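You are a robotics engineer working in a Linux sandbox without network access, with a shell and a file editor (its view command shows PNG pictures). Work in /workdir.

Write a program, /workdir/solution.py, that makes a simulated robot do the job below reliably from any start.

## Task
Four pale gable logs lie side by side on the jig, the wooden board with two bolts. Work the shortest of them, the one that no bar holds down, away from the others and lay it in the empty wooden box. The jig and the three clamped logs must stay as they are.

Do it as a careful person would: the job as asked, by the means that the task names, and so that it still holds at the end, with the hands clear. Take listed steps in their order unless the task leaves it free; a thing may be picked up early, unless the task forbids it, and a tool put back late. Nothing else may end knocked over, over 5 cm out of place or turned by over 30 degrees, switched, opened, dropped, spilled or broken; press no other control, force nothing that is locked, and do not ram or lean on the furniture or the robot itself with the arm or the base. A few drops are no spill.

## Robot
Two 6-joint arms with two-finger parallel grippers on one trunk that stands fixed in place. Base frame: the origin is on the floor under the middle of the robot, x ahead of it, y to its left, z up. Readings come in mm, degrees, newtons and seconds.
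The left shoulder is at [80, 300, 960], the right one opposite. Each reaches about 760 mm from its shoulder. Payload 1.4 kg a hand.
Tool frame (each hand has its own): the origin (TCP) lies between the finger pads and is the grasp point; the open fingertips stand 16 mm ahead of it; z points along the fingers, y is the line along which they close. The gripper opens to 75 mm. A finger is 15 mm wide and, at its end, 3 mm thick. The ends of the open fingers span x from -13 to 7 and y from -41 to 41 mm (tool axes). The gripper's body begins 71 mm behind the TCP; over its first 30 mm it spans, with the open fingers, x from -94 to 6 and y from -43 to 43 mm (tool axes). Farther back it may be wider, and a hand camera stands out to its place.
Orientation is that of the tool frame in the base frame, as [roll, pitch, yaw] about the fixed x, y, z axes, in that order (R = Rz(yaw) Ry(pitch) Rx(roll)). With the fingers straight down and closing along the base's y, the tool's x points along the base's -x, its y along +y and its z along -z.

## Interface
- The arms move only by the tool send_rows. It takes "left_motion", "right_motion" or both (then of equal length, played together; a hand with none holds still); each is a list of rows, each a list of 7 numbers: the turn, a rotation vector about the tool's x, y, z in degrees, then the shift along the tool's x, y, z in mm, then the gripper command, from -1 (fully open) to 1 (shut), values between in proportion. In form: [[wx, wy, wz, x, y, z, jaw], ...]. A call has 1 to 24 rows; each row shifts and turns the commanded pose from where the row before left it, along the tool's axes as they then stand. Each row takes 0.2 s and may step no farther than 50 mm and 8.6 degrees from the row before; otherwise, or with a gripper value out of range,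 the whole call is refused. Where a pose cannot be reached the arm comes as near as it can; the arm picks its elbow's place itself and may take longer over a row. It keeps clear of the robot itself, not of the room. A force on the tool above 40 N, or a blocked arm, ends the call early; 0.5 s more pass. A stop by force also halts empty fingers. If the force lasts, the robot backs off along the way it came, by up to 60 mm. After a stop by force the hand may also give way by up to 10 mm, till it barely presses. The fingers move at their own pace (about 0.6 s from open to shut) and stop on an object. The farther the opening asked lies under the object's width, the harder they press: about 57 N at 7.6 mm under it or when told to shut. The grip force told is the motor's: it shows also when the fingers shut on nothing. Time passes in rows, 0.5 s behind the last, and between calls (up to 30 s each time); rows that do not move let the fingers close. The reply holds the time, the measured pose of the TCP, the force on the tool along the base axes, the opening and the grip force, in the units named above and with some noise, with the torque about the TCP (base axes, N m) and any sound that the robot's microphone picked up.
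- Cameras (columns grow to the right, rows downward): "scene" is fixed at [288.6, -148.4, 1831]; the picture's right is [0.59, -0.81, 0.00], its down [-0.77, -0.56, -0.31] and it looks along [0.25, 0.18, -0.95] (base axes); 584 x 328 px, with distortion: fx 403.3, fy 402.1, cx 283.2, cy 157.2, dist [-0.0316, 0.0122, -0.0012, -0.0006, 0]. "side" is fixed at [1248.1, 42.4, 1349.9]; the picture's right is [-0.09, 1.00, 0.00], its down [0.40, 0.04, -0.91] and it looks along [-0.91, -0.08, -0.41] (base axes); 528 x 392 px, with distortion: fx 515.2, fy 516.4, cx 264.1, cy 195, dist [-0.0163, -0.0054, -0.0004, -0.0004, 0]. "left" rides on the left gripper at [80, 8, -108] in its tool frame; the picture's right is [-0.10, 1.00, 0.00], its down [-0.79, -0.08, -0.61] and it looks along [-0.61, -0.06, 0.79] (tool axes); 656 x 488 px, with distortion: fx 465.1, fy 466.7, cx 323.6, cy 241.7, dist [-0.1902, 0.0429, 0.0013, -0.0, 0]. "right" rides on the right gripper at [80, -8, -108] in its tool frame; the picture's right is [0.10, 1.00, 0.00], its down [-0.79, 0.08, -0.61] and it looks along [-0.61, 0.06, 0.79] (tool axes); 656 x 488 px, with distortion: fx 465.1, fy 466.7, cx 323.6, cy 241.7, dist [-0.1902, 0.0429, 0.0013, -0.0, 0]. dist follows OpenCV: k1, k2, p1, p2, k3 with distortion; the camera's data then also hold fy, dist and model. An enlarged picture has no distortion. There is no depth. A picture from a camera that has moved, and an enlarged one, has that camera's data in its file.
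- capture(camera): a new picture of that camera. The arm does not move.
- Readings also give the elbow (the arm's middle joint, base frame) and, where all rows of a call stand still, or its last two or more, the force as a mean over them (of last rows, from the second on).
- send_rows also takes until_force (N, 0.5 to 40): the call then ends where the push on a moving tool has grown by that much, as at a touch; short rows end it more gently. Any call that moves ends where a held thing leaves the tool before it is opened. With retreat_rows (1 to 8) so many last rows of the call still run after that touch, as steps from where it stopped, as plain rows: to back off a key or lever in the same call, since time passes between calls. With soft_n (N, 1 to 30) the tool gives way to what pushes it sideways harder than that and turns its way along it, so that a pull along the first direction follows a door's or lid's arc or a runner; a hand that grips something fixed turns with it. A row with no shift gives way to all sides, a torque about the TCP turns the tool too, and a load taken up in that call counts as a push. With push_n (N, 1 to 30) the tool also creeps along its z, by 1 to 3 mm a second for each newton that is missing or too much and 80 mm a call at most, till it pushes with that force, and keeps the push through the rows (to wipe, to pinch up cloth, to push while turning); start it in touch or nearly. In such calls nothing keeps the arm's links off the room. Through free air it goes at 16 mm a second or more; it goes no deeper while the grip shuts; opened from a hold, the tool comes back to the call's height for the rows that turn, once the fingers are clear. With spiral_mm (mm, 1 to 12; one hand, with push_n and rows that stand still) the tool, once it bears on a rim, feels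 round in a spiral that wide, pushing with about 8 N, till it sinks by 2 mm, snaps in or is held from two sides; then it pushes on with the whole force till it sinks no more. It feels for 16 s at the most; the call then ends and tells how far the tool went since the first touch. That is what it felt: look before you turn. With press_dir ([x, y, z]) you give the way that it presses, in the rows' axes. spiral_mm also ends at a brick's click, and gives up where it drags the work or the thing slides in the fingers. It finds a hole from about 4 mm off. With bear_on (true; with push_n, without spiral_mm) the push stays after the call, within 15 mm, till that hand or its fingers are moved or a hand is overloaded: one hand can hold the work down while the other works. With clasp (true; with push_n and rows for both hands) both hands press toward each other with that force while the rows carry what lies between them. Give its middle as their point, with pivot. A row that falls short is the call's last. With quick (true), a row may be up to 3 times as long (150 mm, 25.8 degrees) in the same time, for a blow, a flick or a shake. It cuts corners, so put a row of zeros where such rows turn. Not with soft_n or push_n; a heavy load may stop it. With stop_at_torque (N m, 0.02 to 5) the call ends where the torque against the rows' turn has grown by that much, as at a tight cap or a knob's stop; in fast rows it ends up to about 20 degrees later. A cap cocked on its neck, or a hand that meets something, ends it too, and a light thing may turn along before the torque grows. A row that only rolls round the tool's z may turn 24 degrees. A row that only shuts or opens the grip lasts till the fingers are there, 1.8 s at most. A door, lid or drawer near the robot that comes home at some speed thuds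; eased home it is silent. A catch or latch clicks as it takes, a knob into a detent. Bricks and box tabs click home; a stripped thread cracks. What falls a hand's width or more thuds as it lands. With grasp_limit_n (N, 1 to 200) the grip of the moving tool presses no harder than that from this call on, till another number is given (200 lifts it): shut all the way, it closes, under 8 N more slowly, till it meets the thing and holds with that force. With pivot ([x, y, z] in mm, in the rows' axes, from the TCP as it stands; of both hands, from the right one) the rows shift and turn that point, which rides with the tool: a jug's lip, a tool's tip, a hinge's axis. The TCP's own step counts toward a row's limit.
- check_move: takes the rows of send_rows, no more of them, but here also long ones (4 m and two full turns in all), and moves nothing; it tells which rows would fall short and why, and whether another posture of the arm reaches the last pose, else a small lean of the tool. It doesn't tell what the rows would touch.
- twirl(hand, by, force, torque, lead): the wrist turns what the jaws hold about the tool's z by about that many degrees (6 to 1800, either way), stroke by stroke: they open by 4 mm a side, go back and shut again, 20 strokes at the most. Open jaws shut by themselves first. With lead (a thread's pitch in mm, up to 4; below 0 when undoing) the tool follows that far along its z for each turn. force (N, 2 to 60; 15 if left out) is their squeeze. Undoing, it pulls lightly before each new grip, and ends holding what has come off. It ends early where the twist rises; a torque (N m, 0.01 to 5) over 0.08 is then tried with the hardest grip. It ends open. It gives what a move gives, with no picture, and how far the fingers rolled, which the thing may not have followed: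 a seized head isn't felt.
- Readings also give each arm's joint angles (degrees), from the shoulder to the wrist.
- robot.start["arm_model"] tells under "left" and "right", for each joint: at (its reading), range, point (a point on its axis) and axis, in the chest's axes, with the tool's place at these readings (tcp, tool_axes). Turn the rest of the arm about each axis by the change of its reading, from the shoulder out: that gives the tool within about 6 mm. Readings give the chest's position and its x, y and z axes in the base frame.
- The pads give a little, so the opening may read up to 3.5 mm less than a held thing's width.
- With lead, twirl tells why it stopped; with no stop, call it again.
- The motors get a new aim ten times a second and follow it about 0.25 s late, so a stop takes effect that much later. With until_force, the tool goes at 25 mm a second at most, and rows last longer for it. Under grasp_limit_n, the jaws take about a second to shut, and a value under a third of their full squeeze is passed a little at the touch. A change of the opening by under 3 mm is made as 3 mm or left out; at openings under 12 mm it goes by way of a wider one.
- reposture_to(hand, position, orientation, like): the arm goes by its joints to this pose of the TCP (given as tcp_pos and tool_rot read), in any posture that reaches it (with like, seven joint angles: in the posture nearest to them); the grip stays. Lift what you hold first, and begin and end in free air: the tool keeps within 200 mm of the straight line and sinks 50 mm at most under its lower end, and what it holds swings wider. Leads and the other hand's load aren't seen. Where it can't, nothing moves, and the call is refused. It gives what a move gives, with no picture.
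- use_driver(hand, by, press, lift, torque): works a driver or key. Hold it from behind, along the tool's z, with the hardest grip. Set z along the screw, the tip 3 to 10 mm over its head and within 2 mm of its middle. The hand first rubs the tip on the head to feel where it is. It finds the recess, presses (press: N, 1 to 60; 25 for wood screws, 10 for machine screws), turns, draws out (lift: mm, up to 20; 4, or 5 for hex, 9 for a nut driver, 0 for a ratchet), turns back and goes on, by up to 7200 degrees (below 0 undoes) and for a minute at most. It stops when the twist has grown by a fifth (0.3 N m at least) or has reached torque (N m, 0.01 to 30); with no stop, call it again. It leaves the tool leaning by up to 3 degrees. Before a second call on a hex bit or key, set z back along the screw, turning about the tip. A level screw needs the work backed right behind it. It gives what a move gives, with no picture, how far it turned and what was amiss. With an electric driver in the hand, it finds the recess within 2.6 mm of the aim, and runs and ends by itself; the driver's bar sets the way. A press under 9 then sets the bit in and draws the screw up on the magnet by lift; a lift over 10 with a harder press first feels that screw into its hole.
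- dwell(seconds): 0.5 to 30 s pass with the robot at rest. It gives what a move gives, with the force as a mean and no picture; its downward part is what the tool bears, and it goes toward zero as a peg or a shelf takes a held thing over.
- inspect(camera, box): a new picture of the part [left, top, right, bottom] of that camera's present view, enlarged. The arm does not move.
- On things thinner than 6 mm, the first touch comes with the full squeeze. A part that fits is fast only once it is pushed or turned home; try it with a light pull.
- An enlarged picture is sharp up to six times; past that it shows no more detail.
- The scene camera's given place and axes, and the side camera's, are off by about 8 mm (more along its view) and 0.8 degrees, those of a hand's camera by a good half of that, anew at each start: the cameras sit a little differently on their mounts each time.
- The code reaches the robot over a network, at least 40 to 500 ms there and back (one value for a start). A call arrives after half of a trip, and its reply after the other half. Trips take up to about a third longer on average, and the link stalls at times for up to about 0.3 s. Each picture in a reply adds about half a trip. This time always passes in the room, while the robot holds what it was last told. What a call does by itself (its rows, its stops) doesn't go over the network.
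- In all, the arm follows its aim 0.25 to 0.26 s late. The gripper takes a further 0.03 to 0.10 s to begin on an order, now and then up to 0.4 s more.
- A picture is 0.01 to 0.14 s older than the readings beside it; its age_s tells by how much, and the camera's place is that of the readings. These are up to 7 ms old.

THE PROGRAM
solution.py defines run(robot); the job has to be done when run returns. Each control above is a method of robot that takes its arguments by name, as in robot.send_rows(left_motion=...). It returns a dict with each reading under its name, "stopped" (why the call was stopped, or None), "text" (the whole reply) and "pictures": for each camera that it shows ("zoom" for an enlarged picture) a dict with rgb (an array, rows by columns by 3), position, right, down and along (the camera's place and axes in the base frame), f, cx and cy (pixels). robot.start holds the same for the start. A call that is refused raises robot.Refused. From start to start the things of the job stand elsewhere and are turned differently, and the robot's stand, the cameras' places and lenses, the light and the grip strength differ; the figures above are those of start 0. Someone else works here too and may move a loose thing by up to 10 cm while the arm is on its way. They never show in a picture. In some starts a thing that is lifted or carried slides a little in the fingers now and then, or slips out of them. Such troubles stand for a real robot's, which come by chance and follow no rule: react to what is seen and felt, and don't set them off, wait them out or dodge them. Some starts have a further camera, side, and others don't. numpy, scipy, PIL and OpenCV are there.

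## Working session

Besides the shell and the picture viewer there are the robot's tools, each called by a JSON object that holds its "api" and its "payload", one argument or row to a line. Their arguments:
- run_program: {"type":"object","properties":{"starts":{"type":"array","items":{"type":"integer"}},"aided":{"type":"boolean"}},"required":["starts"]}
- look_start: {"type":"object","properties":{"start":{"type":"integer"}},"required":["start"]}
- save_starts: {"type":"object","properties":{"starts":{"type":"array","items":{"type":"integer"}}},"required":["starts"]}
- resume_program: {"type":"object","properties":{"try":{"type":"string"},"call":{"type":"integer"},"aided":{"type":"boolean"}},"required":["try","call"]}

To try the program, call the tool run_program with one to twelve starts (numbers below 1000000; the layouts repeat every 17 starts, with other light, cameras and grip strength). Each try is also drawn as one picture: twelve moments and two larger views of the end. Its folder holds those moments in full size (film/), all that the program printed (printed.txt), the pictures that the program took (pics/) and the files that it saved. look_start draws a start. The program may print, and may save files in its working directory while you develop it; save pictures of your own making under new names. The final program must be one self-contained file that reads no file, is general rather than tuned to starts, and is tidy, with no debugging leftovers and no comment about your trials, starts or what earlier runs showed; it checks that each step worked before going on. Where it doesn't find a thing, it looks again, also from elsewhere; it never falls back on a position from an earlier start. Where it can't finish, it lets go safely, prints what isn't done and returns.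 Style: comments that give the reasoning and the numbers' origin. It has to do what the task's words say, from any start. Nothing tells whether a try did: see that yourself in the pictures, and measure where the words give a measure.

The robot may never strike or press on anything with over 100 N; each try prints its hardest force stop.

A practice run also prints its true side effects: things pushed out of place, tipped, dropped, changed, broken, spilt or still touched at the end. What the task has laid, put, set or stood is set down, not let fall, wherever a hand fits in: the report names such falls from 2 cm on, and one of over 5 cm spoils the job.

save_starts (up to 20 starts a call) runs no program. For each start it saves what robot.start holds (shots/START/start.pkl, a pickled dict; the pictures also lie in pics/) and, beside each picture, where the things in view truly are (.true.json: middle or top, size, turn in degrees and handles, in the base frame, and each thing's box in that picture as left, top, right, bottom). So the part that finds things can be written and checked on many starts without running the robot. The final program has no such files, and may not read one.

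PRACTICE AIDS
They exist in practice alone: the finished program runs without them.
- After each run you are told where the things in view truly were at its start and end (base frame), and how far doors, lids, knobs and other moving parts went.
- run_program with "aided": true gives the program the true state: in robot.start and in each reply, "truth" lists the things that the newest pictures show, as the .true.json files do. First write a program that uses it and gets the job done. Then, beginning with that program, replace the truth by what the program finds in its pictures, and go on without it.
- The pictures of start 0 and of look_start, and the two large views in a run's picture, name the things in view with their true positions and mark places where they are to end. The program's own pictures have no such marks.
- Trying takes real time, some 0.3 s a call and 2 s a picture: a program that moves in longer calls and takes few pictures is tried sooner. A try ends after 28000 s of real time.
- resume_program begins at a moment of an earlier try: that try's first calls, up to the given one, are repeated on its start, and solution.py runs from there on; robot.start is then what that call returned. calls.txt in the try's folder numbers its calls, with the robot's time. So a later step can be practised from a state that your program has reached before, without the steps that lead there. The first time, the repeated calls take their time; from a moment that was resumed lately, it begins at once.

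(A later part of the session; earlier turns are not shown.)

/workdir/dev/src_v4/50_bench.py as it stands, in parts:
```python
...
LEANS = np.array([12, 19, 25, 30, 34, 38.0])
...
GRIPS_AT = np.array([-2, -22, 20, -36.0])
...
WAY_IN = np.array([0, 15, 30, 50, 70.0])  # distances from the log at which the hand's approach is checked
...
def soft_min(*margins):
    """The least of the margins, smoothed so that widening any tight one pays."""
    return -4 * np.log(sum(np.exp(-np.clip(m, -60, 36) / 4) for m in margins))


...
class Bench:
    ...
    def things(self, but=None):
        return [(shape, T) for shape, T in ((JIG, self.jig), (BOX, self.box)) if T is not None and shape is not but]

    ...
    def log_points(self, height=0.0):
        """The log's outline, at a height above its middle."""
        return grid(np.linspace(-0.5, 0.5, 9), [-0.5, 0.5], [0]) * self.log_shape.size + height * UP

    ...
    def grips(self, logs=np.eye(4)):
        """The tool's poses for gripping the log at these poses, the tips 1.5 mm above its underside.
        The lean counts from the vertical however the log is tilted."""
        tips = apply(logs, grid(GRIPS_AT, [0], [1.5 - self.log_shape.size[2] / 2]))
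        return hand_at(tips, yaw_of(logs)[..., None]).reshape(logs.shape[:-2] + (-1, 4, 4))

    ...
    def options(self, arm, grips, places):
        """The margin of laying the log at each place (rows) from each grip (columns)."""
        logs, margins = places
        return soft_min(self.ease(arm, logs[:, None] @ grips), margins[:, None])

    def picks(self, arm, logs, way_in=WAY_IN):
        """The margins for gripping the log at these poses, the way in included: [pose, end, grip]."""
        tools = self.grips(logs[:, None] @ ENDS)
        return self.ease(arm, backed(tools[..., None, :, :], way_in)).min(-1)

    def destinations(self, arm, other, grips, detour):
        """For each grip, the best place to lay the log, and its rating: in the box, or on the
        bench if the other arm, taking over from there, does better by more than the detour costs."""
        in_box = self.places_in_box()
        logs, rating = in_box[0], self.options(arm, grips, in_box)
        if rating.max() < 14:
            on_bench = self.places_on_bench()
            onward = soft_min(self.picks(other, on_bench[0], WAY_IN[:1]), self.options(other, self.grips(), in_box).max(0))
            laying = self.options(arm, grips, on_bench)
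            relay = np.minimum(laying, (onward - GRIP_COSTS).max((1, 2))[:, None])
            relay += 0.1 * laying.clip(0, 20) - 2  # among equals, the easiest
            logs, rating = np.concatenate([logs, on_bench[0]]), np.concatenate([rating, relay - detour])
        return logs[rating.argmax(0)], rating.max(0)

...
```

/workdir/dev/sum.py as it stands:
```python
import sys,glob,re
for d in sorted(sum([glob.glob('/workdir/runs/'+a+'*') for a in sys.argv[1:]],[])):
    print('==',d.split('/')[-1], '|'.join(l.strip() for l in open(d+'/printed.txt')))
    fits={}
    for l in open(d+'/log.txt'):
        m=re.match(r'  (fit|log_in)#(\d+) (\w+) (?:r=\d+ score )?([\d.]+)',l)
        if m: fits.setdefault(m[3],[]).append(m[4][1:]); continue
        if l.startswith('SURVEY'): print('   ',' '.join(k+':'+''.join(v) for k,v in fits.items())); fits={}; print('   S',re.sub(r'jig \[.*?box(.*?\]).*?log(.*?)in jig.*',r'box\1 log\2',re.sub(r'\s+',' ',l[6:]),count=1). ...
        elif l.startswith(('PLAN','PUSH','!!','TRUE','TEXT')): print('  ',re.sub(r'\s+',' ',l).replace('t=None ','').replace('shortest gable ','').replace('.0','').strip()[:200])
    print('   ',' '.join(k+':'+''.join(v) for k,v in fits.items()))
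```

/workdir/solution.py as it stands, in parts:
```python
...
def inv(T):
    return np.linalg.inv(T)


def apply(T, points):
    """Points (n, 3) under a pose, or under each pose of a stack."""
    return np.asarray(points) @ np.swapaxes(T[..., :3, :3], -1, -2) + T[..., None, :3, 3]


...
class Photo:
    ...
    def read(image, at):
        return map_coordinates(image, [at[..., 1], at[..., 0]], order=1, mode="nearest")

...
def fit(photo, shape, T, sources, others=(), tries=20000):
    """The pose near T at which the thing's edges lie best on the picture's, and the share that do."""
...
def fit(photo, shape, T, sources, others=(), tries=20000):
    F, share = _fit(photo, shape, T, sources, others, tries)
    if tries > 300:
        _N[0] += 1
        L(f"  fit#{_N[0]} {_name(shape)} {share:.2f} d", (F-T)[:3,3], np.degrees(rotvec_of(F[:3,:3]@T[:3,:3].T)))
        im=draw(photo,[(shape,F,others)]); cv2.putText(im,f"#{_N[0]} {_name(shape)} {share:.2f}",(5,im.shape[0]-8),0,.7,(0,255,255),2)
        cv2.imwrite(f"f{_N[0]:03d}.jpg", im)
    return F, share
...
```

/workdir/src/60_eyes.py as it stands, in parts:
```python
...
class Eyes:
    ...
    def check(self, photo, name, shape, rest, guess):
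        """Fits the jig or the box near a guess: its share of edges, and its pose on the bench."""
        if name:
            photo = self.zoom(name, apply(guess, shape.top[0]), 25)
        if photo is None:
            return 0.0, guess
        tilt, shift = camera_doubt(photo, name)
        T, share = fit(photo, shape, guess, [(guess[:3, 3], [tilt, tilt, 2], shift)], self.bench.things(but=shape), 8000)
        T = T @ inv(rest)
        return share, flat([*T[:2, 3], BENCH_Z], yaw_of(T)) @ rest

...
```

```bash
cd /workdir && cat src/70_job.py; cat dev/patch.py
```

```text
# --------------------------------------------------------------------------- the job
class Job:
    def __init__(self, robot):
        self.arms = [Arm(robot, "left"), Arm(robot, "right")]
        self.bench = Bench()
        self.eyes = Eyes(robot, self.arms, self.bench)
        self.carrier = None  # the arm that has gripped the log
        self.grip = None     # its tool's pose in the axes of the log, once that lies flat
        self.load = None     # the log's underside in its tool's axes
        self.origin = None   # its tool's pose just above where it took the log
        self.place = None    # where the log is to be laid
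        self.detour = 3.0    # the margin that handing the log on must gain
        self.laid = False    # whether the log was last let go on purpose, lying down

    def other(self, arm):
        return self.arms[arm is self.arms[0]]

    def holding(self):
        """Whether the log is still between the fingers; they read up to 3.5 mm less than its width."""
        return self.carrier is not None and 9 < self.carrier.width < 23

    def rise(self, arm, mm):
        arm.move(shifted(arm.tool, mm * UP), step=8)

    def clear_hands(self):
        """Takes the empty hands out of the fixed cameras' way, and opens them."""
        self.carrier = None
        for arm in self.arms:
            if distance(arm.tool, PARKS[arm.side]) > 30:
                if arm.tool[2, 3] < BENCH_Z + 40:
                    self.rise(arm, 40)
                travel(self.bench, arm, PARKS[arm.side])
            if arm.width < FULL_OPENING - 3:
                arm.open_to(FULL_OPENING)
            if arm.true_mount is None:
                arm.calibrate()

    def sight(self, arm, photo, things, spread, least=0.35):
        """Corrects where the hand is by things in its picture, if so many of their edges fit.
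        The spread is how far the hand may be off, in degrees and mm. Returns the share, or 0."""
        others = [thing for thing in self.bench.things() if all(thing[0] is not shape for shape, _ in things)]
        T = things[0][1]
        seen, share = fit(photo, Group(things, T), T, [(arm.tool[:3, 3], *spread)], others)
        if share < least:
            return 0.0
        correction = T @ inv(seen)
        arm.tool, photo.camera = correction @ arm.tool, correction @ photo.camera
        return share

    def take_bearings(self, arm, photo, log, spread):
        """Sights the jig and the box, and returns the log's distance from the nearer one in view.
        A corner of one thing alone leaves the distance in doubt, so both are fitted together.
        False fits reach 0.3, or 0.4 in a wide search. True ones mostly pass 0.5, but fall to 0.38
        in deep shadow; so a weak fit counts only if a wide search finds no good one."""
        in_view = [(gap, (shape, T), len(photo.samples(shape, T, self.bench.things(but=shape))[0]))
                   for gap, shape, T in self.bench.things_near(log)]
        in_view = [seen for seen in in_view if seen[2] > 40]
        if sum(count for _, _, count in in_view) < 120:
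            return np.inf
        for doubted, least in ((spread, 0.45), ((4, 18), 0.5), (spread, 0.32)):
            if self.sight(arm, photo, [thing for _, thing, _ in in_view], doubted, least):
                return in_view[0][0]
        raise Setback("the jig or the box is not where it was seen")

    def sight_log(self, arm, spread):
        """Takes a picture and corrects by it where the hand is, and where the log."""
        bench, photo = self.bench, arm.photo()
        gap = self.take_bearings(arm, photo, bench.log, spread)
        if gap < np.inf and len(photo.samples(bench.log_shape, bench.log, bench.things())[0]) < 30:
            return  # a wall of the box hides the log from here
        if gap < 40:  # a thing that near places the hand well, so what is left is the log's error
            # Either end may lie on an edge that it seemed to miss, or the other way round.
            ends = [(end, [2, 2, 0], 0) for end in apply(bench.log, grid([-50, 50], [0], [0]))]
            seen, share = fit(photo, bench.log_shape, bench.log,
                              [(bench.log[:3, 3], [0.5, 0.5, 1.5], [2.5, 2.5, 0.7]), *ends], bench.things(), 3000)
            bench.log = seen if share > 0.35 else bench.log
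        else:  # a far one tells the hand's axes well, but not its place
            share = self.sight(arm, photo, [(bench.log_shape, bench.log)], (0.7, 7) if gap < np.inf else spread)
        if share < 0.35:
            raise Setback("the log is not where it was seen")

    def approach(self, arm, aim):
        """Brings the hand to a pose given in the log's axes. The readings are off by some degrees
        and millimetres that change with the posture, so it looks three times on the way in;
        this also tells if someone has moved the log. Returns the error found at the first look.
        At the last, the tips are still 11 mm above the log, more than the joints' slack."""
        bench, errors = self.bench, []
        travel(bench, arm, backed(bench.log @ aim, 90))
        for back, spread in ((90, (3, 13)), (52, (1.5, 5)), (28, (1, 3))):
            arm.settle(backed(bench.log @ aim, back), 2 + back / 10, 3 + back / 10)
            self.sight_log(arm, spread)
            errors.append(arm.error)
        arm.settle(backed(bench.log @ aim, 26), 3, 6)
        arm.move(backed(bench.log @ aim, 6), step=5)
        if arm.settle(bench.log @ aim, 3, 2.5, step=4)[2] > 7:
            raise Setback("the fingers did not get down to the log")
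        return errors[0]

    def push(self):
        """Draws the log out of the row along its length, with the shut fingertips hooked behind
        its far end. That takes no friction, and too little force to shift the jig. As it
        passes the board's slanting edge, the log veers away from its neighbours."""
        bench = self.bench
        arm, bench.log, start, stroke = bench.plan_push(self.arms)
        arm.open_to(0)
        arm.error = self.approach(arm, start)  # the stroke ends in about the posture of the first look
        way = -bench.log[:3, 0]
        arm.move(shifted(bench.log @ start, stroke * way), step=4)
        bench.log = shifted(bench.log, 0.7 * stroke * way)  # where to look for it first
        self.rise(arm, 35)

    def plan_pick(self):
        """The margin, arm, log's pose, grip (its number) and destination of the best plan,
        or None if the fingers have no room."""
        bench, best, plan = self.bench, -np.inf, None
        for arm in self.arms:
            picks = bench.picks(arm, bench.log[None])[0]
            if picks.max() > 3:
                places, ratings = bench.destinations(arm, self.other(arm), bench.grips(), self.detour)
                margins = soft_min(picks, ratings)
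                merits = np.where(picks > 3, margins - GRIP_COSTS, -np.inf)
                end, i = np.unravel_index(merits.argmax(), merits.shape)
                if merits.max() > best:
                    best, plan = merits.max(), (margins[end, i], arm, bench.log @ ENDS[end], i, places[i])
        return plan

    def pick(self, arm, log, number, place):
        bench = self.bench
        bench.log, aim = log, inv(log) @ bench.grips(log)[number]
        arm.open_to(OPENING)
        self.approach(arm, aim)
        self.carrier, self.grip, self.place, self.laid = arm, bench.grips()[number], place, False
        # If it swings in an off-centre grip, its end hangs lower by about as much as it is off.
        self.load = apply(inv(aim), bench.log_points(-bench.log_shape.size[2] / 2 - abs(GRIPS_AT[number // len(LEANS)])))
        self.origin = shifted(arm.tool, 30 * UP)
        arm.open_to(0)
        if not self.holding():
            raise Setback("the fingers missed the log")
        arm.move(self.origin, step=8)

    def plan_anew(self):
        """Backs off with the log, looks where the box is now, and chooses a place for this grip."""
        arm = self.carrier
        self.rise(arm, 20)
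        travel(self.bench, arm, self.origin, self.load)
        self.eyes.find_box()
        places, ratings = self.bench.destinations(arm, self.other(arm), self.grip[None], self.detour)
        self.place = places[0]

    def deliver(self):
        """Carries the log to its place, looks again from above it, and sets it down."""
        bench, arm = self.bench, self.carrier
        place, self.place = self.place, None  # if this fails, the place is chosen anew
        into_box = BOX.gap(bench.box, place[None, :3, 3])[0] < 12
        looks = ((76, (3, 12)), (40, (1.5, 4))) if into_box else ((38, (2, 8)),)
        bench.log = place
        travel(bench, arm, shifted(place @ self.grip, looks[0][0] * UP), self.load)
        for height, spread in looks:
            arm.settle(shifted(place @ self.grip, height * UP), 4, 4 + height / 15, step=7)
            if not self.holding():
                raise Setback("the log slipped out of the fingers")
            photo = arm.photo()
            if not into_box:
                self.take_bearings(arm, photo, place, spread)
            elif not self.box_is_there(arm, photo, spread):
                raise Setback("the box is not where it was seen")
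            arm.settle(shifted(place @ self.grip, height * UP), 4, 4 + height / 15, step=7)
        self.set_down(place @ self.grip)
        self.detour += 0 if into_box else 2  # so that the hands don't pass it to and fro

    def box_is_there(self, arm, photo, spread):
        """Sights the box. Moved along a wall, it would still fit fairly well at its old place,
        so this also makes sure that it fits no better within 10 cm of it."""
        box, others = self.bench.box, self.bench.things(but=BOX)
        share = self.sight(arm, photo, [(BOX, box)], spread)
        seen, better = fit(photo, BOX, box, [(arm.tool[:3, 3], *spread), (box[:3, 3], [0, 0, 8], [45, 45, 0])], others)
        return share > 0 and (better < share + 0.05 or distance(seen, box) < 15)

    def set_down(self, target):
        """Lowers the log at 15 mm a second until something bears it, and only then lets go. The
        arm is soft (about 6 mm a newton), so it shows the touch by staying above its aim.
        A grip of 5 N carries the log easily, yet lets it turn flat if it touches with one end."""
        arm = self.carrier
        arm.open_to(0, force=5)
        for depth in (9, 18, 27):
            arm.move(shifted(target, -depth * UP), step=3)
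            if arm.tool[2, 3] > target[2, 3] - depth + 5:
                break
        if arm.tool[2, 3] > target[2, 3] + 18:
            arm.open_to(0)
            raise Setback("something is in the way of the log")
        self.carrier, self.laid = None, True
        arm.open_to(OPENING)
        self.rise(arm, 40)

    def step(self):
        """Does what is due as things stand; true once the log is seen in the box with the hands away."""
        if self.holding():
            if self.place is None:
                self.plan_anew()
            self.deliver()
            return False
        self.clear_hands()
        self.eyes.survey()
        in_box = self.bench.log_in_box()
        if in_box and self.laid:
            return True
        plan = self.plan_pick()
        if in_box and (plan is None or plan[0] < 5):  # it fell in, and taking it up again would risk more
            return True
        if plan:
            self.pick(*plan[1:])
        else:
            self.push()
        return False

    def give_up(self):
        """Lays a log that is still held back where it was taken from, and clears the hands."""
        if self.holding():
            self.rise(self.carrier, 20)
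            travel(self.bench, self.carrier, self.origin, self.load)
            self.set_down(shifted(self.origin, -30 * UP))
        self.clear_hands()


def run(robot):
    """Six steps do the job when nothing goes wrong; the rest is for setbacks."""
    job, setbacks = Job(robot), []
    for _ in range(24):
        try:
            if job.step():
                print("The shortest log lies in the box.")
                return
        except (Setback, robot.Refused) as setback:
            print("Setback:", setback)
            setbacks.append(str(setback))
            if setbacks.count(setbacks[-1]) > 4:
                break
    for _ in range(3):
        try:
            job.give_up()
            break
        except (Setback, robot.Refused) as setback:
            print("Setback:", setback)
    print("Not done: the shortest log was not seen lying in the box.")


# ======== development logging ========
import time as _time
np.set_printoptions(precision=1, suppress=True, linewidth=200)
_N = [0]; _R = [None]
def L(*a):
    with open("log.txt", "a") as f: print(*a, file=f)
def show(T): return f"{T[:3,3]} {Rotation.from_matrix(T[:3,:3]).as_euler('xyz',degrees=True)}"
def _name(shape):
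    if isinstance(shape,Group): return 'h'+''.join(_name(t[0]) for t in shape.things)
    return {id(JIG):'JIG',id(BOX):'BOX',id(LOGS[0]):'LOG',id(LOGS[1]):'LOGe'}.get(id(shape),'FING')
def draw(ph,items):
    im=np.ascontiguousarray(ph.rgb[...,::-1]).copy()
    for sh,T,oth in items:
        s=ph.samples(sh,T,oth,400)
        if not len(s[0]): continue
        _,_,miss,_,_=ph.match(s,T[None])
        for (x,y),m in zip(ph.project(apply(T,s[0])),np.linalg.norm(miss[0],axis=1)):
            cv2.circle(im,(int(x*16),int(y*16)),16,(0,200,0) if m<2 else (0,0,255),-1,cv2.LINE_AA,4)
    return im
_fit = fit
def fit(photo, shape, T, sources, others=(), tries=20000):
    F, share = _fit(photo, shape, T, sources, others, tries)
    if tries > 300:
        _N[0] += 1
        L(f"  fit#{_N[0]} {_name(shape)} {share:.2f} d", (F-T)[:3,3], np.degrees(rotvec_of(F[:3,:3]@T[:3,:3].T)))
        im=draw(photo,[(shape,F,others)]); cv2.putText(im,f"#{_N[0]} {_name(shape)} {share:.2f}",(5,im.shape[0]-8),0,.7,(0,255,255),2)
        cv2.imwrite(f"f{_N[0]:03d}.jpg", im)
    return F, share
def _wrap(cls, name, after=None):
    old = getattr(cls, name)
    def new(self, *a, **k):
        if not after: L(f"{name} t={_time.process_time():.0f}")
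        try: r = old(self, *a, **k)
        except Setback as e:
            L("!!", name, e); raise
        if after: after(self, r, *a, **k)
        return r
    setattr(cls, name, new)
def _moved(self, r, *t, **k):
    L(f"    {self.side[0]} move to", t[-1][:3,3], "err", (self.tool-t[-1])[:3,3], np.degrees(rotvec_of(self.tool[:3,:3]@t[-1][:3,:3].T)), "q", self.joints, "lead", self.aim_joints-self.joints, "w", self.width, k.get("press",""))
def _sent(self, r, w, **k): L(f"    {self.side[0]} open_to", w, k, self.tool[:3,3], "w", self.width)
def _login(self, r, photo, *a):
    _N[0] += 1
    L(f"  log_in#{_N[0]} {a[0]} r={a[2]} score {r[0]:.2f}", _name(r[1]), show(r[2]) if r[1] else None)
    if r[1]:
        im=draw(photo,[(r[1],r[2],self.bench.things())]); cv2.putText(im,f"#{_N[0]} log_in {r[0]:.2f}",(5,im.shape[0]-8),0,.7,(0,255,255),2); cv2.imwrite(f"f{_N[0]:03d}.jpg", im)
_wrap(Arm,'move',_moved); _wrap(Arm,'open_to',_sent); _wrap(Eyes,'log_in',_login)
_wrap(Eyes,'survey',lambda s,r: L("SURVEY jig",show(s.bench.jig),"box",show(s.bench.box),"log",show(s.bench.log),"in jig",show(inv(s.bench.jig)@s.bench.log),"front",show(s.bench.front)))
_wrap(Job,'sight',lambda s,r,arm,*a,**k: L("  sight",round(float(r),2),"error",show(arm.error)))
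_wrap(Job,'plan_pick',lambda s,r: L("PLAN",r and (round(float(r[0]),1),r[1].side,round(float(yaw_of(r[2]))),int(GRIPS_AT[r[3]//6]),int(LEANS[r[3]%6]),show(r[4]))))
_wrap(Bench,'plan_push',lambda s,r,*a: L("PUSH",r[0].side,show(r[1]),show(r[2])))
_wrap(Bench,'destinations',lambda s,r,arm,*a: L("  dest",arm.side,r[1].max().round(1)))
for _m in ('push','pick','deliver','set_down','clear_hands','plan_anew','give_up'): _wrap(Job,_m)

_wrap(Arm,'renew_aim',lambda s,r: L("  renew_aim lead", s.aim_joints-s.joints))
_run = run
class _Spy:
    def __init__(self, robot): self._r = robot; self._last = {}
    def __getattr__(self, name):
        f = getattr(self._r, name)
        if name not in ("capture", "inspect", "send_rows"): return f
        def call(**k):
            r = f(**k)
            if name != "send_rows":
                for t in r.get("truth") or []:
                    if t["name"] in ("shortest gable log", "kit box") and "centre" in t:
                        v = (t["centre"], t.get("yaw"), t.get("tilt"), t.get("foot_top_z"))
                        if v != self._last.get(t["name"]): L("TRUE", f"t={r.get('time_s')}", t["name"], *v)
                        self._last[t["name"]] = v
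            elif r["stopped"]: L("TEXT", r["stopped"][:60])
            return r
        return call
def run(robot): _run(_Spy(robot))
```

```bash
cd /workdir && python dev/sum.py 029_start58 | cut -c1-220 | head -60; echo; python dev/sum.py 029_start53 | cut -c1-220 | head -60; cat dev/exp6.py
```

```text
== 029_start58 Setback: the log is not where it was seen|The shortest log lies in the box.
   TRUE log [586, 221, 887] -60 5 [877, 897]
   TRUE kit box [628, -59, 900] -1 0 [870, 930]
    FING:.78.90 JIG:.68.70 BOX:.68 scene:.79
   S box [625.3 -37.7 870. ] log [578.2 241.3 887. ] [ 4.5 -2.5 -59.1]
   PLAN None
   PUSH left [578.2 241.3 887. ] [ 4.5 -2.5 -59.1] [63.5 0. 12.2] [180. 30. 180.]
   TRUE log [531, 262, 877] -50 0 [870, 884]
    hJIGBOX:.73.76.75 LOG:.75.68.79 JIG:.72.76 BOX:.67 scene:.80
   S box [625.5 -37.8 870. ] log [523.6 282. 877. ] [ 0. 0. 130.9]
   PLAN (10.8, 'left', -49, -2, 34, '[516. 88. 877.] [ 0. 0. 12.]')
   TRUE log [528, 75, 918] 10 3 [908, 928]
   TRUE log [525, 67, 877] 11 0 [870, 884]
    hJIGBOX:.65.63.63.60 LOG:.85.77.74 JIG:.72.74 BOX:.68 scene:.86
   S box [625.5 -37.7 870. ] log [519.9 87.3 877. ] [ 0. 0. 12.1]
   PLAN (18.7, 'right', 12, -2, 38, '[601.5 -28.7 882. ] [ 0. 0. 10.]')
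   TRUE log [621, 68, 877] 11 0 [870, 884]
   !! pick the log is not where it was seen
    hJIGBOX:.62 LOG:.18 JIG:.72.75.68 BOX:.68 scene:.62.90
   S box [625.4 -37.7 870. ] log [615.2 89.2 877. ] [ 0. 0. 12.]
   PLAN (2.9, 'left', 12, -36, 30, '[528. 72. 877.] [0. 0. 0.]')
   TRUE log [539, 53, 913] -1 1 [905, 922]
   TRUE log [538, 50, 877] -1 0 [870, 884]
    hJIGBOX:.73.71.68 LOG:.72.73.81 hBOXJIG:.66 JIG:.72 BOX:.67.70 scene:.89
   S box [625.5 -37.7 870. ] log [534.5 70.8 877. ] [ 0. 0. 179.5]
   PLAN (12.7, 'right', -1, -2, 38, '[601.5 -28.7 882. ] [ 0. 0. 10.]')
   TRUE log [607, -48, 966] 9 1 [958, 975]
   TRUE kit box [628, -60, 900] -1 0 [870, 930]
   TRUE log [606, -51, 916] 9 1 [908, 924]
   TRUE log [608, -50, 882] 9 0 [875, 889]
    hBOXJIG:.64.62.60 LOG:.73.75.73 hBOX:.69.65 BOX:.70.66.67.69 JIG:.72 scene:.87
   S box [625.8 -38.3 870. ] log [605.7 -28.2 882. ] [0. 0. 9.9]
    

== 029_start53 Setback: the log is not where it was seen|The shortest log lies in the box.
   TRUE log [536, 121, 887] -60 5 [877, 897]
   TRUE kit box [567, -278, 900] 10 0 [870, 930]
    FING:.80.87 JIG:.70.71 BOX:.75 scene:.89
   S box [ 578.5 -280.2 870. ] log [552.9 119.6 887. ] [ 4.5 -2.5 -60.4]
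   PLAN None
   PUSH left [552.9 119.6 887. ] [ 4.5 -2.5 -60.4] [63.5 0. 12.2] [180. 30. 180.]
   TRUE log [483, 159, 882] -46 6 [870, 894]
    hJIGBOX:.74.72.75 LOG:.42.65.80 JIG:.72.73 BOX:.75 scene:.85
   S box [ 578.4 -280.1 870. ] log [500.8 159.8 877. ] [ 0. 0. 134.6]
   PLAN (18, 'left', -45, -2, 38, '[ 492. -136. 877.] [ 0. 0. -36.]')
   TRUE log [479, -125, 911] -35 4 [900, 922]
   TRUE log [477, -138, 877] -34 0 [870, 884]
    hJIGBOX:.58.57.56 LOG:.72.62.52 hBOX:.70 JIG:.73 BOX:.75.78 scene:.91
   S box [ 578.5 -280.1 870. ] log [ 490.5 -138.8 877. ] [ 0. 0. 144.8]
   PLAN (22.2, 'right', -35, -2, 19, '[ 566.6 -282. 882. ] [0. 0. 9.]')
   TRUE log [563, -143, 877] -34 0 [870, 884]
   !! pick the log is not where it was seen
    hBOX:.71.72 LOG:.84 hLOG:.08 JIG:.73 BOX:.75.79 scene:.88
   S box [ 578.4 -280.1 870. ] log [ 576.5 -144.4 877. ] [ 0. 0. 145.5]
   PLAN (21.1, 'right', -35, -2, 30, '[ 554.7 -283.8 882. ] [0. 0. 9.]')
   TRUE log [543, -286, 955] 9 1 [947, 963]
   TRUE log [546, -282, 918] 10 0 [910, 925]
   TRUE log [551, -282, 882] 9 0 [875, 889]
    hBOX:.69.75.72.56.51 LOG:.63.63.57 BOX:.56.44.76.79 JIG:.73 scene:.91
   S box [ 578.6 -280.3 870. ] log [ 562.2 -283.7 882. ] [0. 0. 8.7]
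    

_F = {"drops": 0, "box": 0, "rng": None, "just": False}
_travel = travel
def travel(bench, arm, goal, load=()):
    if len(load) and _F["drops"] < NDROPS and _F["rng"].random() < 0.75:
        _F["drops"] += 1
        move = arm.move
        def part(A, B, G):
            way = between(A, B, 5, 2); k = int(_F["rng"].uniform(0.1, 1.0) * len(way))
            move(A, way[k])
        arm.move = part
        try: _travel(bench, arm, goal, load)
        finally: del arm.move
        L("TEXT FAKE DROP at", show(arm.tool))
        arm.open_to(26); arm.open_to(0)
        raise Setback("fake slip %d" % _F["drops"])
    _travel(bench, arm, goal, load)
_deliver = Job.deliver
def _fake_deliver(self):
    b = self.bench
    if _F["box"] < NBOX and _F["drops"] >= NDROPS and BOX.gap(b.box, self.place[None, :3, 3])[0] < 12:
        _F["box"] += 1; g = _F["rng"]; a = g.uniform(0.5 * np.pi, 1.5 * np.pi)
        new = flat(b.box[:3, 3] + g.uniform(25, 100) * np.array([np.cos(a), np.sin(a), 0]), yaw_of(b.box) + g.uniform(-6, 6))
        L("TEXT FAKE BOX", show(b.box), "->", show(new))
        self.place = new @ inv(b.box) @ self.place; b.box = new
    _deliver(self)
Job.deliver = _fake_deliver
def run(robot):
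    _F["rng"] = np.random.default_rng(int(robot.start["pictures"]["scene"]["rgb"].sum()) % 100000)
    _run(_Spy(robot))
NDROPS, NBOX = 3, 1
```

```bash
cd /workdir && cp -r src dev/src_v5 && python - <<'E'
import re
def sub(f,a,b):
    s=open(f).read(); assert s.count(a)==1,(f,a); open(f,'w').write(s.replace(a,b))
sub('src/50_bench.py',"""            onward = soft_min(self.picks(other, on_bench[0], WAY_IN[:1]), self.options(other, self.grips(), in_box).max(0))
""","""            onward = soft_min(self.picks(other, on_bench[0], WAY_IN[:1]),
                              self.options(other, self.grips(), in_box).max(0))
""")
sub('src/60_eyes.py',"""        T, share = fit(photo, shape, guess, [(guess[:3, 3], [tilt, tilt, 2], shift)], self.bench.things(but=shape), 8000)
""","""        sources = [(guess[:3, 3], [tilt, tilt, 2], shift)]
        T, share = fit(photo, shape, guess, sources, self.bench.things(but=shape), 8000)
""")
sub('src/70_job.py',"""        self.load = apply(inv(aim), bench.log_points(-bench.log_shape.size[2] / 2 - abs(GRIPS_AT[number // len(LEANS)])))
""","""        sag = abs(GRIPS_AT[number // len(LEANS)])
        self.load = apply(inv(aim), bench.log_points(-bench.log_shape.size[2] / 2 - sag))
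""")
E
dev/build.sh && awk 'length>120' solution.py | wc -l; grep -n -i -E "truth|open\(|imwrite|debug|trial|start [0-9]|run [0-9]|todo|print\(" solution.py
python - <<'E'
import ast,re
src=open('/workdir/solution.py').read()
t=ast.parse(src)
names=set()
for n in ast.walk(t):
    if isinstance(n,(ast.FunctionDef,ast.ClassDef)): names.add(n.name)
    if isinstance(n,ast.Name) and isinstance(n.ctx,ast.Store): names.add(n.id)
    if isinstance(n,ast.Attribute) and isinstance(n.ctx,ast.Store): names.add(n.attr)
    if isinstance(n,ast.arg): names.add(n.arg)
print([n for n in names if len(re.findall(r'\b'+re.escape(n)+r'\b',src))<2])
E
```

```text
1271 solution.py
0
1258:                print("The shortest log lies in the box.")
1261:            print("Setback:", setback)
1270:            print("Setback:", setback)
1271:    print("Not done: the shortest log was not seen lying in the box.")
[]
```

{"api": "run_program", "payload": {
  "starts": [1003,1004,1005,1006,1007,1008,1009,1010,1011,1012,1013,1014],
  "aided": false
}}

```text
start 1003: the program ran to its end; ended at 181 s after 110 calls; force stops 0; side effects: none; picture: runs/030_start1003/film.png
truly, at the start (base frame, mm): shortest gable log middle [586.0, 171.0, 887.0], turned -60.0 degrees; kit box top [563.0, -148.0, 875.0], turned 116.0 degrees; kit box middle [563.0, -148.0, 900.0], turned 116.0 degrees; short gable log middle [602.0, 181.0, 888.0], turned -60.0 degrees; long gable log middle [619.0, 191.0, 890.0], turned -60.0 degrees; longest gable log middle [636.0, 201.0, 891.0], turned -60.0 degrees; long hold-down bar middle [659.0, 197.0, 906.0], turned -33.0 degrees; small parts jig middle [667.0, 230.0, 905.0], turned -90.0 degrees; left wing nut middle [661.0, 195.0, 921.0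], turned -90.0 degrees; heel block middle [717.0, 161.0, 897.0], turned -120.0 degrees; heel block middle [665.0, 71.0, 893.0], turned -60.0 degrees; eraser middle [785.0, 390.0, 876.0], turned -102.0 degrees; sanding block middle [800.0, -370.0, 885.0], turned -82.0 degrees; pine offcut middle [791.0, -190.0, 877.0], turned -133.0 degrees; pine offcut middle [800.0, -145.0, 877.0], turned -9.0 degrees; pine offcut middle [794.0, -100.0, 877.0], turned -125.0 degrees
truly, at the end (base frame, mm): shortest gable log middle [563.0, -124.0, 882.0], turned -45.0 degrees; kit box top [563.0, -148.0, 875.0], turned 116.0 degrees; kit box middle [563.0, -148.0, 900.0], turned 116.0 degrees; short gable log middle [603.0, 181.0, 888.0], turned -59.0 degrees; long gable log middle [619.0, 191.0, 890.0], turned -59.0 degrees; longest gable log middle [636.0, 201.0, 891.0], turned -60.0 degrees; long hold-down bar middle [659.0, 197.0, 906.0], turned -33.0 degrees; left wing nut middle [661.0, 195.0, 921.0], turned -90.0 degrees; small parts jig middle [667.0, 230.0, 905.0], turned -90.0 degrees
The shortest log lies in the box.

start 1004: the program ran to its end; ended at 196 s after 115 calls; force stops 0; side effects: none; picture: runs/030_start1004/film.png
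truly, at the start (base frame, mm): shortest gable log middle [536.0, 221.0, 887.0], turned -60.0 degrees; kit box top [501.0, -151.0, 875.0], turned 84.0 degrees; short gable log middle [552.0, 231.0, 888.0], turned -60.0 degrees; long gable log middle [569.0, 241.0, 890.0], turned -60.0 degrees; longest gable log middle [586.0, 251.0, 891.0], turned -60.0 degrees; long hold-down bar middle [609.0, 247.0, 906.0], turned -33.0 degrees; left wing nut middle [611.0, 245.0, 921.0], turned -90.0 degrees; small parts jig middle [617.0, 280.0, 905.0], turned -90.0 degrees; kit box middle [501.0, -151.0, 900.0], turned 84.0 degrees; heel block middle [615.0, 121.0, 893.0], turned -60.0 degrees; heel block middle [667.0, 211.0, 897.0], turned -120.0 degrees; eraser middle [735.0, 440.0, 876.0], turned -102.0 degrees; sanding block middle [750.0, -320.0, 885.0], turned -82.0 degrees
truly, at the end (base frame, mm): shortest gable log middle [499.0, -172.0, 882.0], turned 84.0 degrees; kit box top [501.0, -151.0, 875.0], turned 84.0 degrees; short gable log middle [553.0, 231.0, 888.0], turned -59.0 degrees; long gable log middle [570.0, 241.0, 890.0], turned -59.0 degrees; kit box middle [501.0, -151.0, 900.0], turned 84.0 degrees; longest gable log middle [587.0, 251.0, 891.0], turned -59.0 degrees; left wing nut middle [612.0, 245.0, 921.0], turned -90.0 degrees; long hold-down bar middle [610.0, 247.0, 906.0], turned -32.0 degrees; small parts jig middle [618.0, 280.0, 905.0], turned -90.0 degrees; heel block middle [615.0, 121.0, 893.0], turned -59.0 degrees; heel block middle [668.0, 211.0, 897.0], turned -120.0 degrees
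Setback: the log is not where it was seen
The shortest log lies in the box.

start 1005: the program ran to its end; ended at 208 s after 107 calls; force stops 0; side effects: none; picture: runs/030_start1005/film.png
truly, at the start (base frame, mm): shortest gable log middle [536.0, 121.0, 887.0], turned -60.0 degrees; kit box top [567.0, -278.0, 875.0], turned 10.0 degrees; short gable log middle [552.0, 131.0, 888.0], turned -60.0 degrees; long gable log middle [569.0, 141.0, 890.0], turned -60.0 degrees; longest gable log middle [586.0, 151.0, 891.0], turned -60.0 degrees; small parts jig middle [617.0, 180.0, 905.0], turned -90.0 degrees; long hold-down bar middle [609.0, 147.0, 906.0], turned -33.0 degrees; kit box middle [567.0, -278.0, 900.0], turned 10.0 degrees; left wing nut middle [611.0, 145.0, 921.0], turned -90.0 degrees; heel block middle [667.0, 111.0, 897.0], turned -120.0 degrees; eraser middle [735.0, 340.0, 876.0], turned -102.0 degrees; heel block middle [615.0, 21.0, 893.0], turned -60.0 degrees; pine offcut middle [741.0, -240.0, 877.0], turned -133.0 degrees
truly, at the end (base frame, mm): shortest gable log middle [557.0, -281.0, 882.0], turned 9.0 degrees; kit box top [567.0, -278.0, 875.0], turned 10.0 degrees; kit box middle [567.0, -278.0, 900.0], turned 10.0 degrees; short gable log middle [553.0, 131.0, 888.0], turned -59.0 degrees; long gable log middle [569.0, 141.0, 890.0], turned -60.0 degrees; longest gable log middle [586.0, 151.0, 891.0], turned -60.0 degrees; left wing nut middle [611.0, 145.0, 921.0], turned -90.0 degrees; long hold-down bar middle [609.0, 147.0, 906.0], turned -33.0 degrees; small parts jig middle [617.0, 180.0, 905.0], turned -90.0 degrees
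The shortest log lies in the box.

start 1006: the program ran to its end; ended at 232 s after 125 calls; force stops 0; side effects: none; picture: runs/030_start1006/film.png
truly, at the start (base frame, mm): shortest gable log middle [536.0, 121.0, 887.0], turned -60.0 degrees; kit box top [563.0, -208.0, 875.0], turned -120.0 degrees; short gable log middle [552.0, 131.0, 888.0], turned -60.0 degrees; long gable log middle [569.0, 141.0, 890.0], turned -60.0 degrees; longest gable log middle [586.0, 151.0, 891.0], turned -60.0 degrees; small parts jig middle [617.0, 180.0, 905.0], turned -90.0 degrees; long hold-down bar middle [609.0, 147.0, 906.0], turned -33.0 degrees; left wing nut middle [611.0, 145.0, 921.0], turned -90.0 degrees; kit box middle [563.0, -208.0, 900.0], turned -120.0 degrees; heel block middle [667.0, 111.0, 897.0], turned -120.0 degrees; eraser middle [735.0, 340.0, 876.0], turned -102.0 degrees; heel block middle [615.0, 21.0, 893.0], turned -60.0 degrees; pine offcut middle [741.0, -240.0, 877.0], turned -133.0 degrees
truly, at the end (base frame, mm): shortest gable log middle [551.0, -229.0, 882.0], turned 59.0 degrees; kit box top [563.0, -209.0, 875.0], turned -120.0 degrees; kit box middle [563.0, -209.0, 900.0], turned -120.0 degrees; short gable log middle [553.0, 131.0, 888.0], turned -60.0 degrees; long gable log middle [569.0, 141.0, 890.0], turned -60.0 degrees; longest gable log middle [586.0, 151.0, 891.0], turned -60.0 degrees; small parts jig middle [617.0, 180.0, 905.0], turned -90.0 degrees; long hold-down bar middle [609.0, 147.0, 906.0], turned -33.0 degrees; left wing nut middle [611.0, 145.0, 921.0], turned -90.0 degrees; eraser middle [735.0, 340.0, 876.0], turned -102.0 degrees
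Setback: the log is not where it was seen
The shortest log lies in the box.

start 1007: the program ran to its end; ended at 229 s after 108 calls; force stops 0; side effects: none; picture: runs/030_start1007/film.png
truly, at the start (base frame, mm): shortest gable log middle [586.0, 221.0, 887.0], turned -60.0 degrees; kit box top [614.0, -109.0, 875.0], turned -125.0 degrees; short gable log middle [602.0, 231.0, 888.0], turned -60.0 degrees; long gable log middle [619.0, 241.0, 890.0], turned -60.0 degrees; longest gable log middle [636.0, 251.0, 891.0], turned -60.0 degrees; long hold-down bar middle [659.0, 247.0, 906.0], turned -33.0 degrees; left wing nut middle [661.0, 245.0, 921.0], turned -90.0 degrees; small parts jig middle [667.0, 280.0, 905.0], turned -90.0 degrees; kit box middle [614.0, -109.0, 900.0], turned -125.0 degrees; heel block middle [665.0, 121.0, 893.0], turned -60.0 degrees; heel block middle [717.0, 211.0, 897.0], turned -120.0 degrees; sanding block middle [800.0, -320.0, 885.0], turned -82.0 degrees; eraser middle [785.0, 440.0, 876.0], turned -102.0 degrees; pine offcut middle [791.0, -140.0, 877.0], turned -133.0 degrees; pine offcut middle [800.0, -95.0, 877.0], turned -9.0 degrees
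truly, at the end (base frame, mm): shortest gable log middle [603.0, -126.0, 882.0], turned 54.0 degrees; kit box top [614.0, -109.0, 875.0], turned -125.0 degrees; short gable log middle [603.0, 231.0, 888.0], turned -60.0 degrees; long gable log middle [619.0, 241.0, 890.0], turned -60.0 degrees; longest gable log middle [636.0, 251.0, 891.0], turned -60.0 degrees; long hold-down bar middle [659.0, 247.0, 906.0], turned -33.0 degrees; left wing nut middle [661.0, 245.0, 921.0], turned -90.0 degrees; small parts jig middle [667.0, 280.0, 905.0], turned -90.0 degrees; kit box middle [614.0, -109.0, 900.0], turned -125.0 degrees; heel block middle [665.0, 121.0, 893.0], turned -60.0 degrees; heel block middle [717.0, 211.0, 897.0], turned -120.0 degrees
The shortest log lies in the box.

start 1008: the program ran to its end; ended at 222 s after 105 calls; force stops 0; side effects: none; picture: runs/030_start1008/film.png
truly, at the start (base frame, mm): shortest gable log middle [536.0, 171.0, 887.0], turned -60.0 degrees; kit box top [552.0, -136.0, 875.0], turned -66.0 degrees; short gable log middle [552.0, 181.0, 888.0], turned -60.0 degrees; long gable log middle [569.0, 191.0, 890.0], turned -60.0 degrees; longest gable log middle [586.0, 201.0, 891.0], turned -60.0 degrees; kit box middle [552.0, -136.0, 900.0], turned -66.0 degrees; small parts jig middle [617.0, 230.0, 905.0], turned -90.0 degrees; long hold-down bar middle [609.0, 197.0, 906.0], turned -33.0 degrees; left wing nut middle [611.0, 195.0, 921.0], turned -90.0 degrees; heel block middle [667.0, 161.0, 897.0], turned -120.0 degrees; heel block middle [615.0, 71.0, 893.0], turned -60.0 degrees; eraser middle [735.0, 390.0, 876.0], turned -102.0 degrees; sanding block middle [750.0, -370.0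, 885.0], turned -82.0 degrees; pine offcut middle [741.0, -190.0, 877.0], turned -133.0 degrees; pine offcut middle [750.0, -145.0, 877.0], turned -9.0 degrees; pine offcut middle [744.0, -100.0, 877.0], turned -125.0 degrees
truly, at the end (base frame, mm): shortest gable log middle [549.0, -104.0, 882.0], turned -47.0 degrees; kit box top [552.0, -136.0, 875.0], turned -66.0 degrees; short gable log middle [552.0, 181.0, 888.0], turned -60.0 degrees; long gable log middle [569.0, 191.0, 890.0], turned -60.0 degrees; longest gable log middle [586.0, 201.0, 891.0], turned -60.0 degrees; kit box middle [552.0, -136.0, 900.0], turned -66.0 degrees; left wing nut middle [611.0, 195.0, 921.0], turned -90.0 degrees; long hold-down bar middle [609.0, 197.0, 906.0], turned -33.0 degrees; small parts jig middle [617.0, 230.0, 905.0], turned -90.0 degrees; heel block middle [667.0, 161.0, 897.0], turned -120.0 degrees; heel block middle [615.0, 71.0, 893.0], turned -60.0 degrees; eraser middle [735.0, 390.0, 876.0], turned -102.0 degrees; sanding block middle [750.0, -370.0, 885.0], turned -82.0 degrees
The shortest log lies in the box.

start 1009: the program ran to its end; ended at 232 s after 127 calls; force stops 0; side effects: none; picture: runs/030_start1009/film.png
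truly, at the start (base frame, mm): shortest gable log middle [586.0, 121.0, 887.0], turned -60.0 degrees; kit box top [580.0, -299.0, 875.0], turned -170.0 degrees; short gable log middle [602.0, 131.0, 888.0], turned -60.0 degrees; long gable log middle [619.0, 141.0, 890.0], turned -60.0 degrees; kit box middle [580.0, -299.0, 900.0], turned -170.0 degrees; longest gable log middle [636.0, 151.0, 891.0], turned -60.0 degrees; small parts jig middle [667.0, 180.0, 905.0], turned -90.0 degrees; long hold-down bar middle [659.0, 147.0, 906.0], turned -33.0 degrees; left wing nut middle [661.0, 145.0, 921.0], turned -90.0 degrees; heel block middle [717.0, 111.0, 897.0], turned -120.0 degrees; heel block middle [665.0, 21.0, 893.0], turned -60.0 degrees; eraser middle [785.0, 340.0, 876.0], turned -102.0 degrees
truly, at the end (base frame, mm): shortest gable log middle [560.0, -303.0, 882.0], turned 9.0 degrees; kit box top [580.0, -299.0, 875.0], turned -170.0 degrees; kit box middle [580.0, -299.0, 900.0], turned -170.0 degrees; short gable log middle [603.0, 131.0, 888.0], turned -60.0 degrees; long gable log middle [619.0, 141.0, 890.0], turned -60.0 degrees; longest gable log middle [636.0, 151.0, 891.0], turned -60.0 degrees; small parts jig middle [667.0, 180.0, 905.0], turned -90.0 degrees; long hold-down bar middle [659.0, 147.0, 906.0], turned -33.0 degrees; left wing nut middle [661.0, 145.0, 921.0], turned -90.0 degrees
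Setback: the log is not where it was seen
The shortest log lies in the box.

start 1010: the program ran to its end; ended at 213 s after 108 calls; force stops 0; side effects: none; picture: runs/030_start1010/film.png
truly, at the start (base frame, mm): shortest gable log middle [586.0, 221.0, 887.0], turned -60.0 degrees; kit box top [628.0, -59.0, 875.0], turned -1.0 degrees; short gable log middle [602.0, 231.0, 888.0], turned -60.0 degrees; long gable log middle [619.0, 241.0, 890.0], turned -60.0 degrees; longest gable log middle [636.0, 251.0, 891.0], turned -60.0 degrees; long hold-down bar middle [659.0, 247.0, 906.0], turned -33.0 degrees; left wing nut middle [661.0, 245.0, 921.0], turned -90.0 degrees; small parts jig middle [667.0, 280.0, 905.0], turned -90.0 degrees; heel block middle [665.0, 121.0, 893.0], turned -60.0 degrees; heel block middle [717.0, 211.0, 897.0], turned -120.0 degrees; kit box middle [628.0, -59.0, 900.0], turned -1.0 degrees; sanding block middle [800.0, -320.0, 885.0], turned -82.0 degrees; eraser middle [785.0, 440.0, 876.0], turned -102.0 degrees; pine offcut middle [791.0, -140.0, 877.0], turned -133.0 degrees; pine offcut middle [800.0, -95.0, 877.0], turned -9.0 degrees
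truly, at the end (base frame, mm): shortest gable log middle [612.0, -51.0, 882.0], turned 9.0 degrees; kit box top [628.0, -59.0, 875.0], turned -1.0 degrees; short gable log middle [603.0, 231.0, 888.0], turned -60.0 degrees; long gable log middle [619.0, 241.0, 890.0], turned -60.0 degrees; longest gable log middle [636.0, 251.0, 891.0], turned -60.0 degrees; long hold-down bar middle [659.0, 247.0, 906.0], turned -33.0 degrees; left wing nut middle [661.0, 245.0, 921.0], turned -90.0 degrees; small parts jig middle [667.0, 280.0, 905.0], turned -90.0 degrees; kit box middle [628.0, -59.0, 900.0], turned -1.0 degrees; heel block middle [717.0, 211.0, 897.0], turned -120.0 degrees; heel block middle [665.0, 121.0, 893.0], turned -60.0 degrees
The shortest log lies in the box.

start 1011: the program ran to its end; ended at 198 s after 108 calls; force stops 0; side effects: none; picture: runs/030_start1011/film.png
truly, at the start (base frame, mm): shortest gable log middle [586.0, 171.0, 887.0], turned -60.0 degrees; kit box top [602.0, -129.0, 875.0], turned -41.0 degrees; short gable log middle [602.0, 181.0, 888.0], turned -60.0 degrees; long gable log middle [619.0, 191.0, 890.0], turned -60.0 degrees; longest gable log middle [636.0, 201.0, 891.0], turned -60.0 degrees; kit box middle [602.0, -129.0, 900.0], turned -41.0 degrees; long hold-down bar middle [659.0, 197.0, 906.0], turned -33.0 degrees; small parts jig middle [667.0, 230.0, 905.0], turned -90.0 degrees; left wing nut middle [661.0, 195.0, 921.0], turned -90.0 degrees; heel block middle [717.0, 161.0, 897.0], turned -120.0 degrees; heel block middle [665.0, 71.0, 893.0], turned -60.0 degrees; eraser middle [785.0, 390.0, 876.0], turned -102.0 degrees; sanding block middle [800.0, -370.0, 885.0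], turned -82.0 degrees; pine offcut middle [791.0, -190.0, 877.0], turned -133.0 degrees; pine offcut middle [800.0, -145.0, 877.0], turned -9.0 degrees; pine offcut middle [794.0, -100.0, 877.0], turned -125.0 degrees
truly, at the end (base frame, mm): shortest gable log middle [593.0, -106.0, 882.0], turned -31.0 degrees; kit box top [602.0, -129.0, 875.0], turned -41.0 degrees; short gable log middle [603.0, 181.0, 888.0], turned -59.0 degrees; long gable log middle [619.0, 191.0, 890.0], turned -59.0 degrees; longest gable log middle [636.0, 201.0, 891.0], turned -60.0 degrees; long hold-down bar middle [659.0, 197.0, 906.0], turned -33.0 degrees; left wing nut middle [661.0, 195.0, 921.0], turned -90.0 degrees; kit box middle [602.0, -129.0, 900.0], turned -41.0 degrees; small parts jig middle [667.0, 230.0, 905.0], turned -90.0 degrees
The shortest log lies in the box.

start 1012: the program ran to its end; ended at 207 s after 111 calls; force stops 0; side effects: none; picture: runs/030_start1012/film.png
truly, at the start (base frame, mm): shortest gable log middle [536.0, 121.0, 887.0], turned -60.0 degrees; kit box top [522.0, -278.0, 875.0], turned -100.0 degrees; kit box middle [522.0, -278.0, 900.0], turned -100.0 degrees; short gable log middle [552.0, 131.0, 888.0], turned -60.0 degrees; long gable log middle [569.0, 141.0, 890.0], turned -60.0 degrees; longest gable log middle [586.0, 151.0, 891.0], turned -60.0 degrees; small parts jig middle [617.0, 180.0, 905.0], turned -90.0 degrees; long hold-down bar middle [609.0, 147.0, 906.0], turned -33.0 degrees; left wing nut middle [611.0, 145.0, 921.0], turned -90.0 degrees; heel block middle [667.0, 111.0, 897.0], turned -120.0 degrees; eraser middle [735.0, 340.0, 876.0], turned -102.0 degrees; heel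 block middle [615.0, 21.0, 893.0], turned -60.0 degrees; pine offcut middle [741.0, -240.0, 877.0], turned -133.0 degrees
truly, at the end (base frame, mm): shortest gable log middle [516.0, -299.0, 882.0], turned 80.0 degrees; kit box top [522.0, -278.0, 875.0], turned -100.0 degrees; kit box middle [522.0, -278.0, 900.0], turned -100.0 degrees; short gable log middle [553.0, 131.0, 888.0], turned -59.0 degrees; long gable log middle [569.0, 141.0, 890.0], turned -59.0 degrees; longest gable log middle [586.0, 151.0, 891.0], turned -60.0 degrees; small parts jig middle [617.0, 180.0, 905.0], turned -90.0 degrees; long hold-down bar middle [609.0, 147.0, 906.0], turned -33.0 degrees; left wing nut middle [611.0, 145.0, 921.0], turned -90.0 degrees; eraser middle [735.0, 340.0, 876.0], turned -102.0 degrees
The shortest log lies in the box.

start 1013: the program ran to its end; ended at 200 s after 108 calls; force stops 0; side effects: none; picture: runs/030_start1013/film.png
truly, at the start (base frame, mm): shortest gable log middle [586.0, 171.0, 887.0], turned -60.0 degrees; kit box top [641.0, -127.0, 875.0], turned 77.0 degrees; short gable log middle [602.0, 181.0, 888.0], turned -60.0 degrees; long gable log middle [619.0, 191.0, 890.0], turned -60.0 degrees; longest gable log middle [636.0, 201.0, 891.0], turned -60.0 degrees; long hold-down bar middle [659.0, 197.0, 906.0], turned -33.0 degrees; small parts jig middle [667.0, 230.0, 905.0], turned -90.0 degrees; left wing nut middle [661.0, 195.0, 921.0], turned -90.0 degrees; kit box middle [641.0, -127.0, 900.0], turned 77.0 degrees; heel block middle [717.0, 161.0, 897.0], turned -120.0 degrees; heel block middle [665.0, 71.0, 893.0], turned -60.0 degrees; eraser middle [785.0, 390.0, 876.0], turned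 -102.0 degrees; sanding block middle [800.0, -370.0, 885.0], turned -82.0 degrees; pine offcut middle [791.0, -190.0, 877.0], turned -133.0 degrees; pine offcut middle [800.0, -145.0, 877.0], turned -9.0 degrees; pine offcut middle [794.0, -100.0, 877.0], turned -125.0 degrees
truly, at the end (base frame, mm): shortest gable log middle [637.0, -175.0, 882.0], turned 27.0 degrees; kit box top [641.0, -127.0, 875.0], turned 77.0 degrees; short gable log middle [602.0, 181.0, 888.0], turned -60.0 degrees; long gable log middle [619.0, 191.0, 890.0], turned -60.0 degrees; longest gable log middle [636.0, 201.0, 891.0], turned -60.0 degrees; long hold-down bar middle [659.0, 197.0, 906.0], turned -33.0 degrees; left wing nut middle [661.0, 195.0, 921.0], turned -90.0 degrees; small parts jig middle [667.0, 230.0, 905.0], turned -90.0 degrees; kit box middle [641.0, -127.0, 900.0], turned 77.0 degrees
The shortest log lies in the box.

start 1014: the program ran to its end; ended at 113 s after 71 calls; force stops 0; side effects: none; picture: runs/030_start1014/film.png
truly, at the start (base frame, mm): shortest gable log middle [536.0, 221.0, 887.0], turned -60.0 degrees; kit box top [545.0, -73.0, 875.0], turned 178.0 degrees; short gable log middle [552.0, 231.0, 888.0], turned -60.0 degrees; long gable log middle [569.0, 241.0, 890.0], turned -60.0 degrees; longest gable log middle [586.0, 251.0, 891.0], turned -60.0 degrees; long hold-down bar middle [609.0, 247.0, 906.0], turned -33.0 degrees; left wing nut middle [611.0, 245.0, 921.0], turned -90.0 degrees; small parts jig middle [617.0, 280.0, 905.0], turned -90.0 degrees; kit box middle [545.0, -73.0, 900.0], turned 178.0 degrees; heel block middle [615.0, 121.0, 893.0], turned -60.0 degrees; heel block middle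 [667.0, 211.0, 897.0], turned -120.0 degrees; sanding block middle [750.0, -320.0, 885.0], turned -82.0 degrees; eraser middle [735.0, 440.0, 876.0], turned -102.0 degrees; pine offcut middle [741.0, -140.0, 877.0], turned -133.0 degrees; pine offcut middle [750.0, -95.0, 877.0], turned -9.0 degrees; safety glasses middle [761.0, -565.0, 892.0], turned -170.0 degrees
truly, at the end (base frame, mm): shortest gable log middle [525.0, -84.0, 882.0], turned -12.0 degrees; kit box top [545.0, -73.0, 875.0], turned 178.0 degrees; short gable log middle [553.0, 231.0, 888.0], turned -60.0 degrees; long gable log middle [569.0, 241.0, 890.0], turned -60.0 degrees; longest gable log middle [586.0, 251.0, 891.0], turned -60.0 degrees; left wing nut middle [611.0, 245.0, 921.0], turned -90.0 degrees; long hold-down bar middle [609.0, 247.0, 906.0], turned -33.0 degrees; small parts jig middle [617.0, 280.0, 905.0], turned -90.0 degrees; kit box middle [545.0, -73.0, 900.0], turned 178.0 degrees; heel block middle [667.0, 211.0, 897.0], turned -120.0 degrees; heel block middle [615.0, 121.0, 893.0], turned -60.0 degrees; eraser middle [735.0, 440.0, 876.0], turned -102.0 degrees
The shortest log lies in the box.
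```

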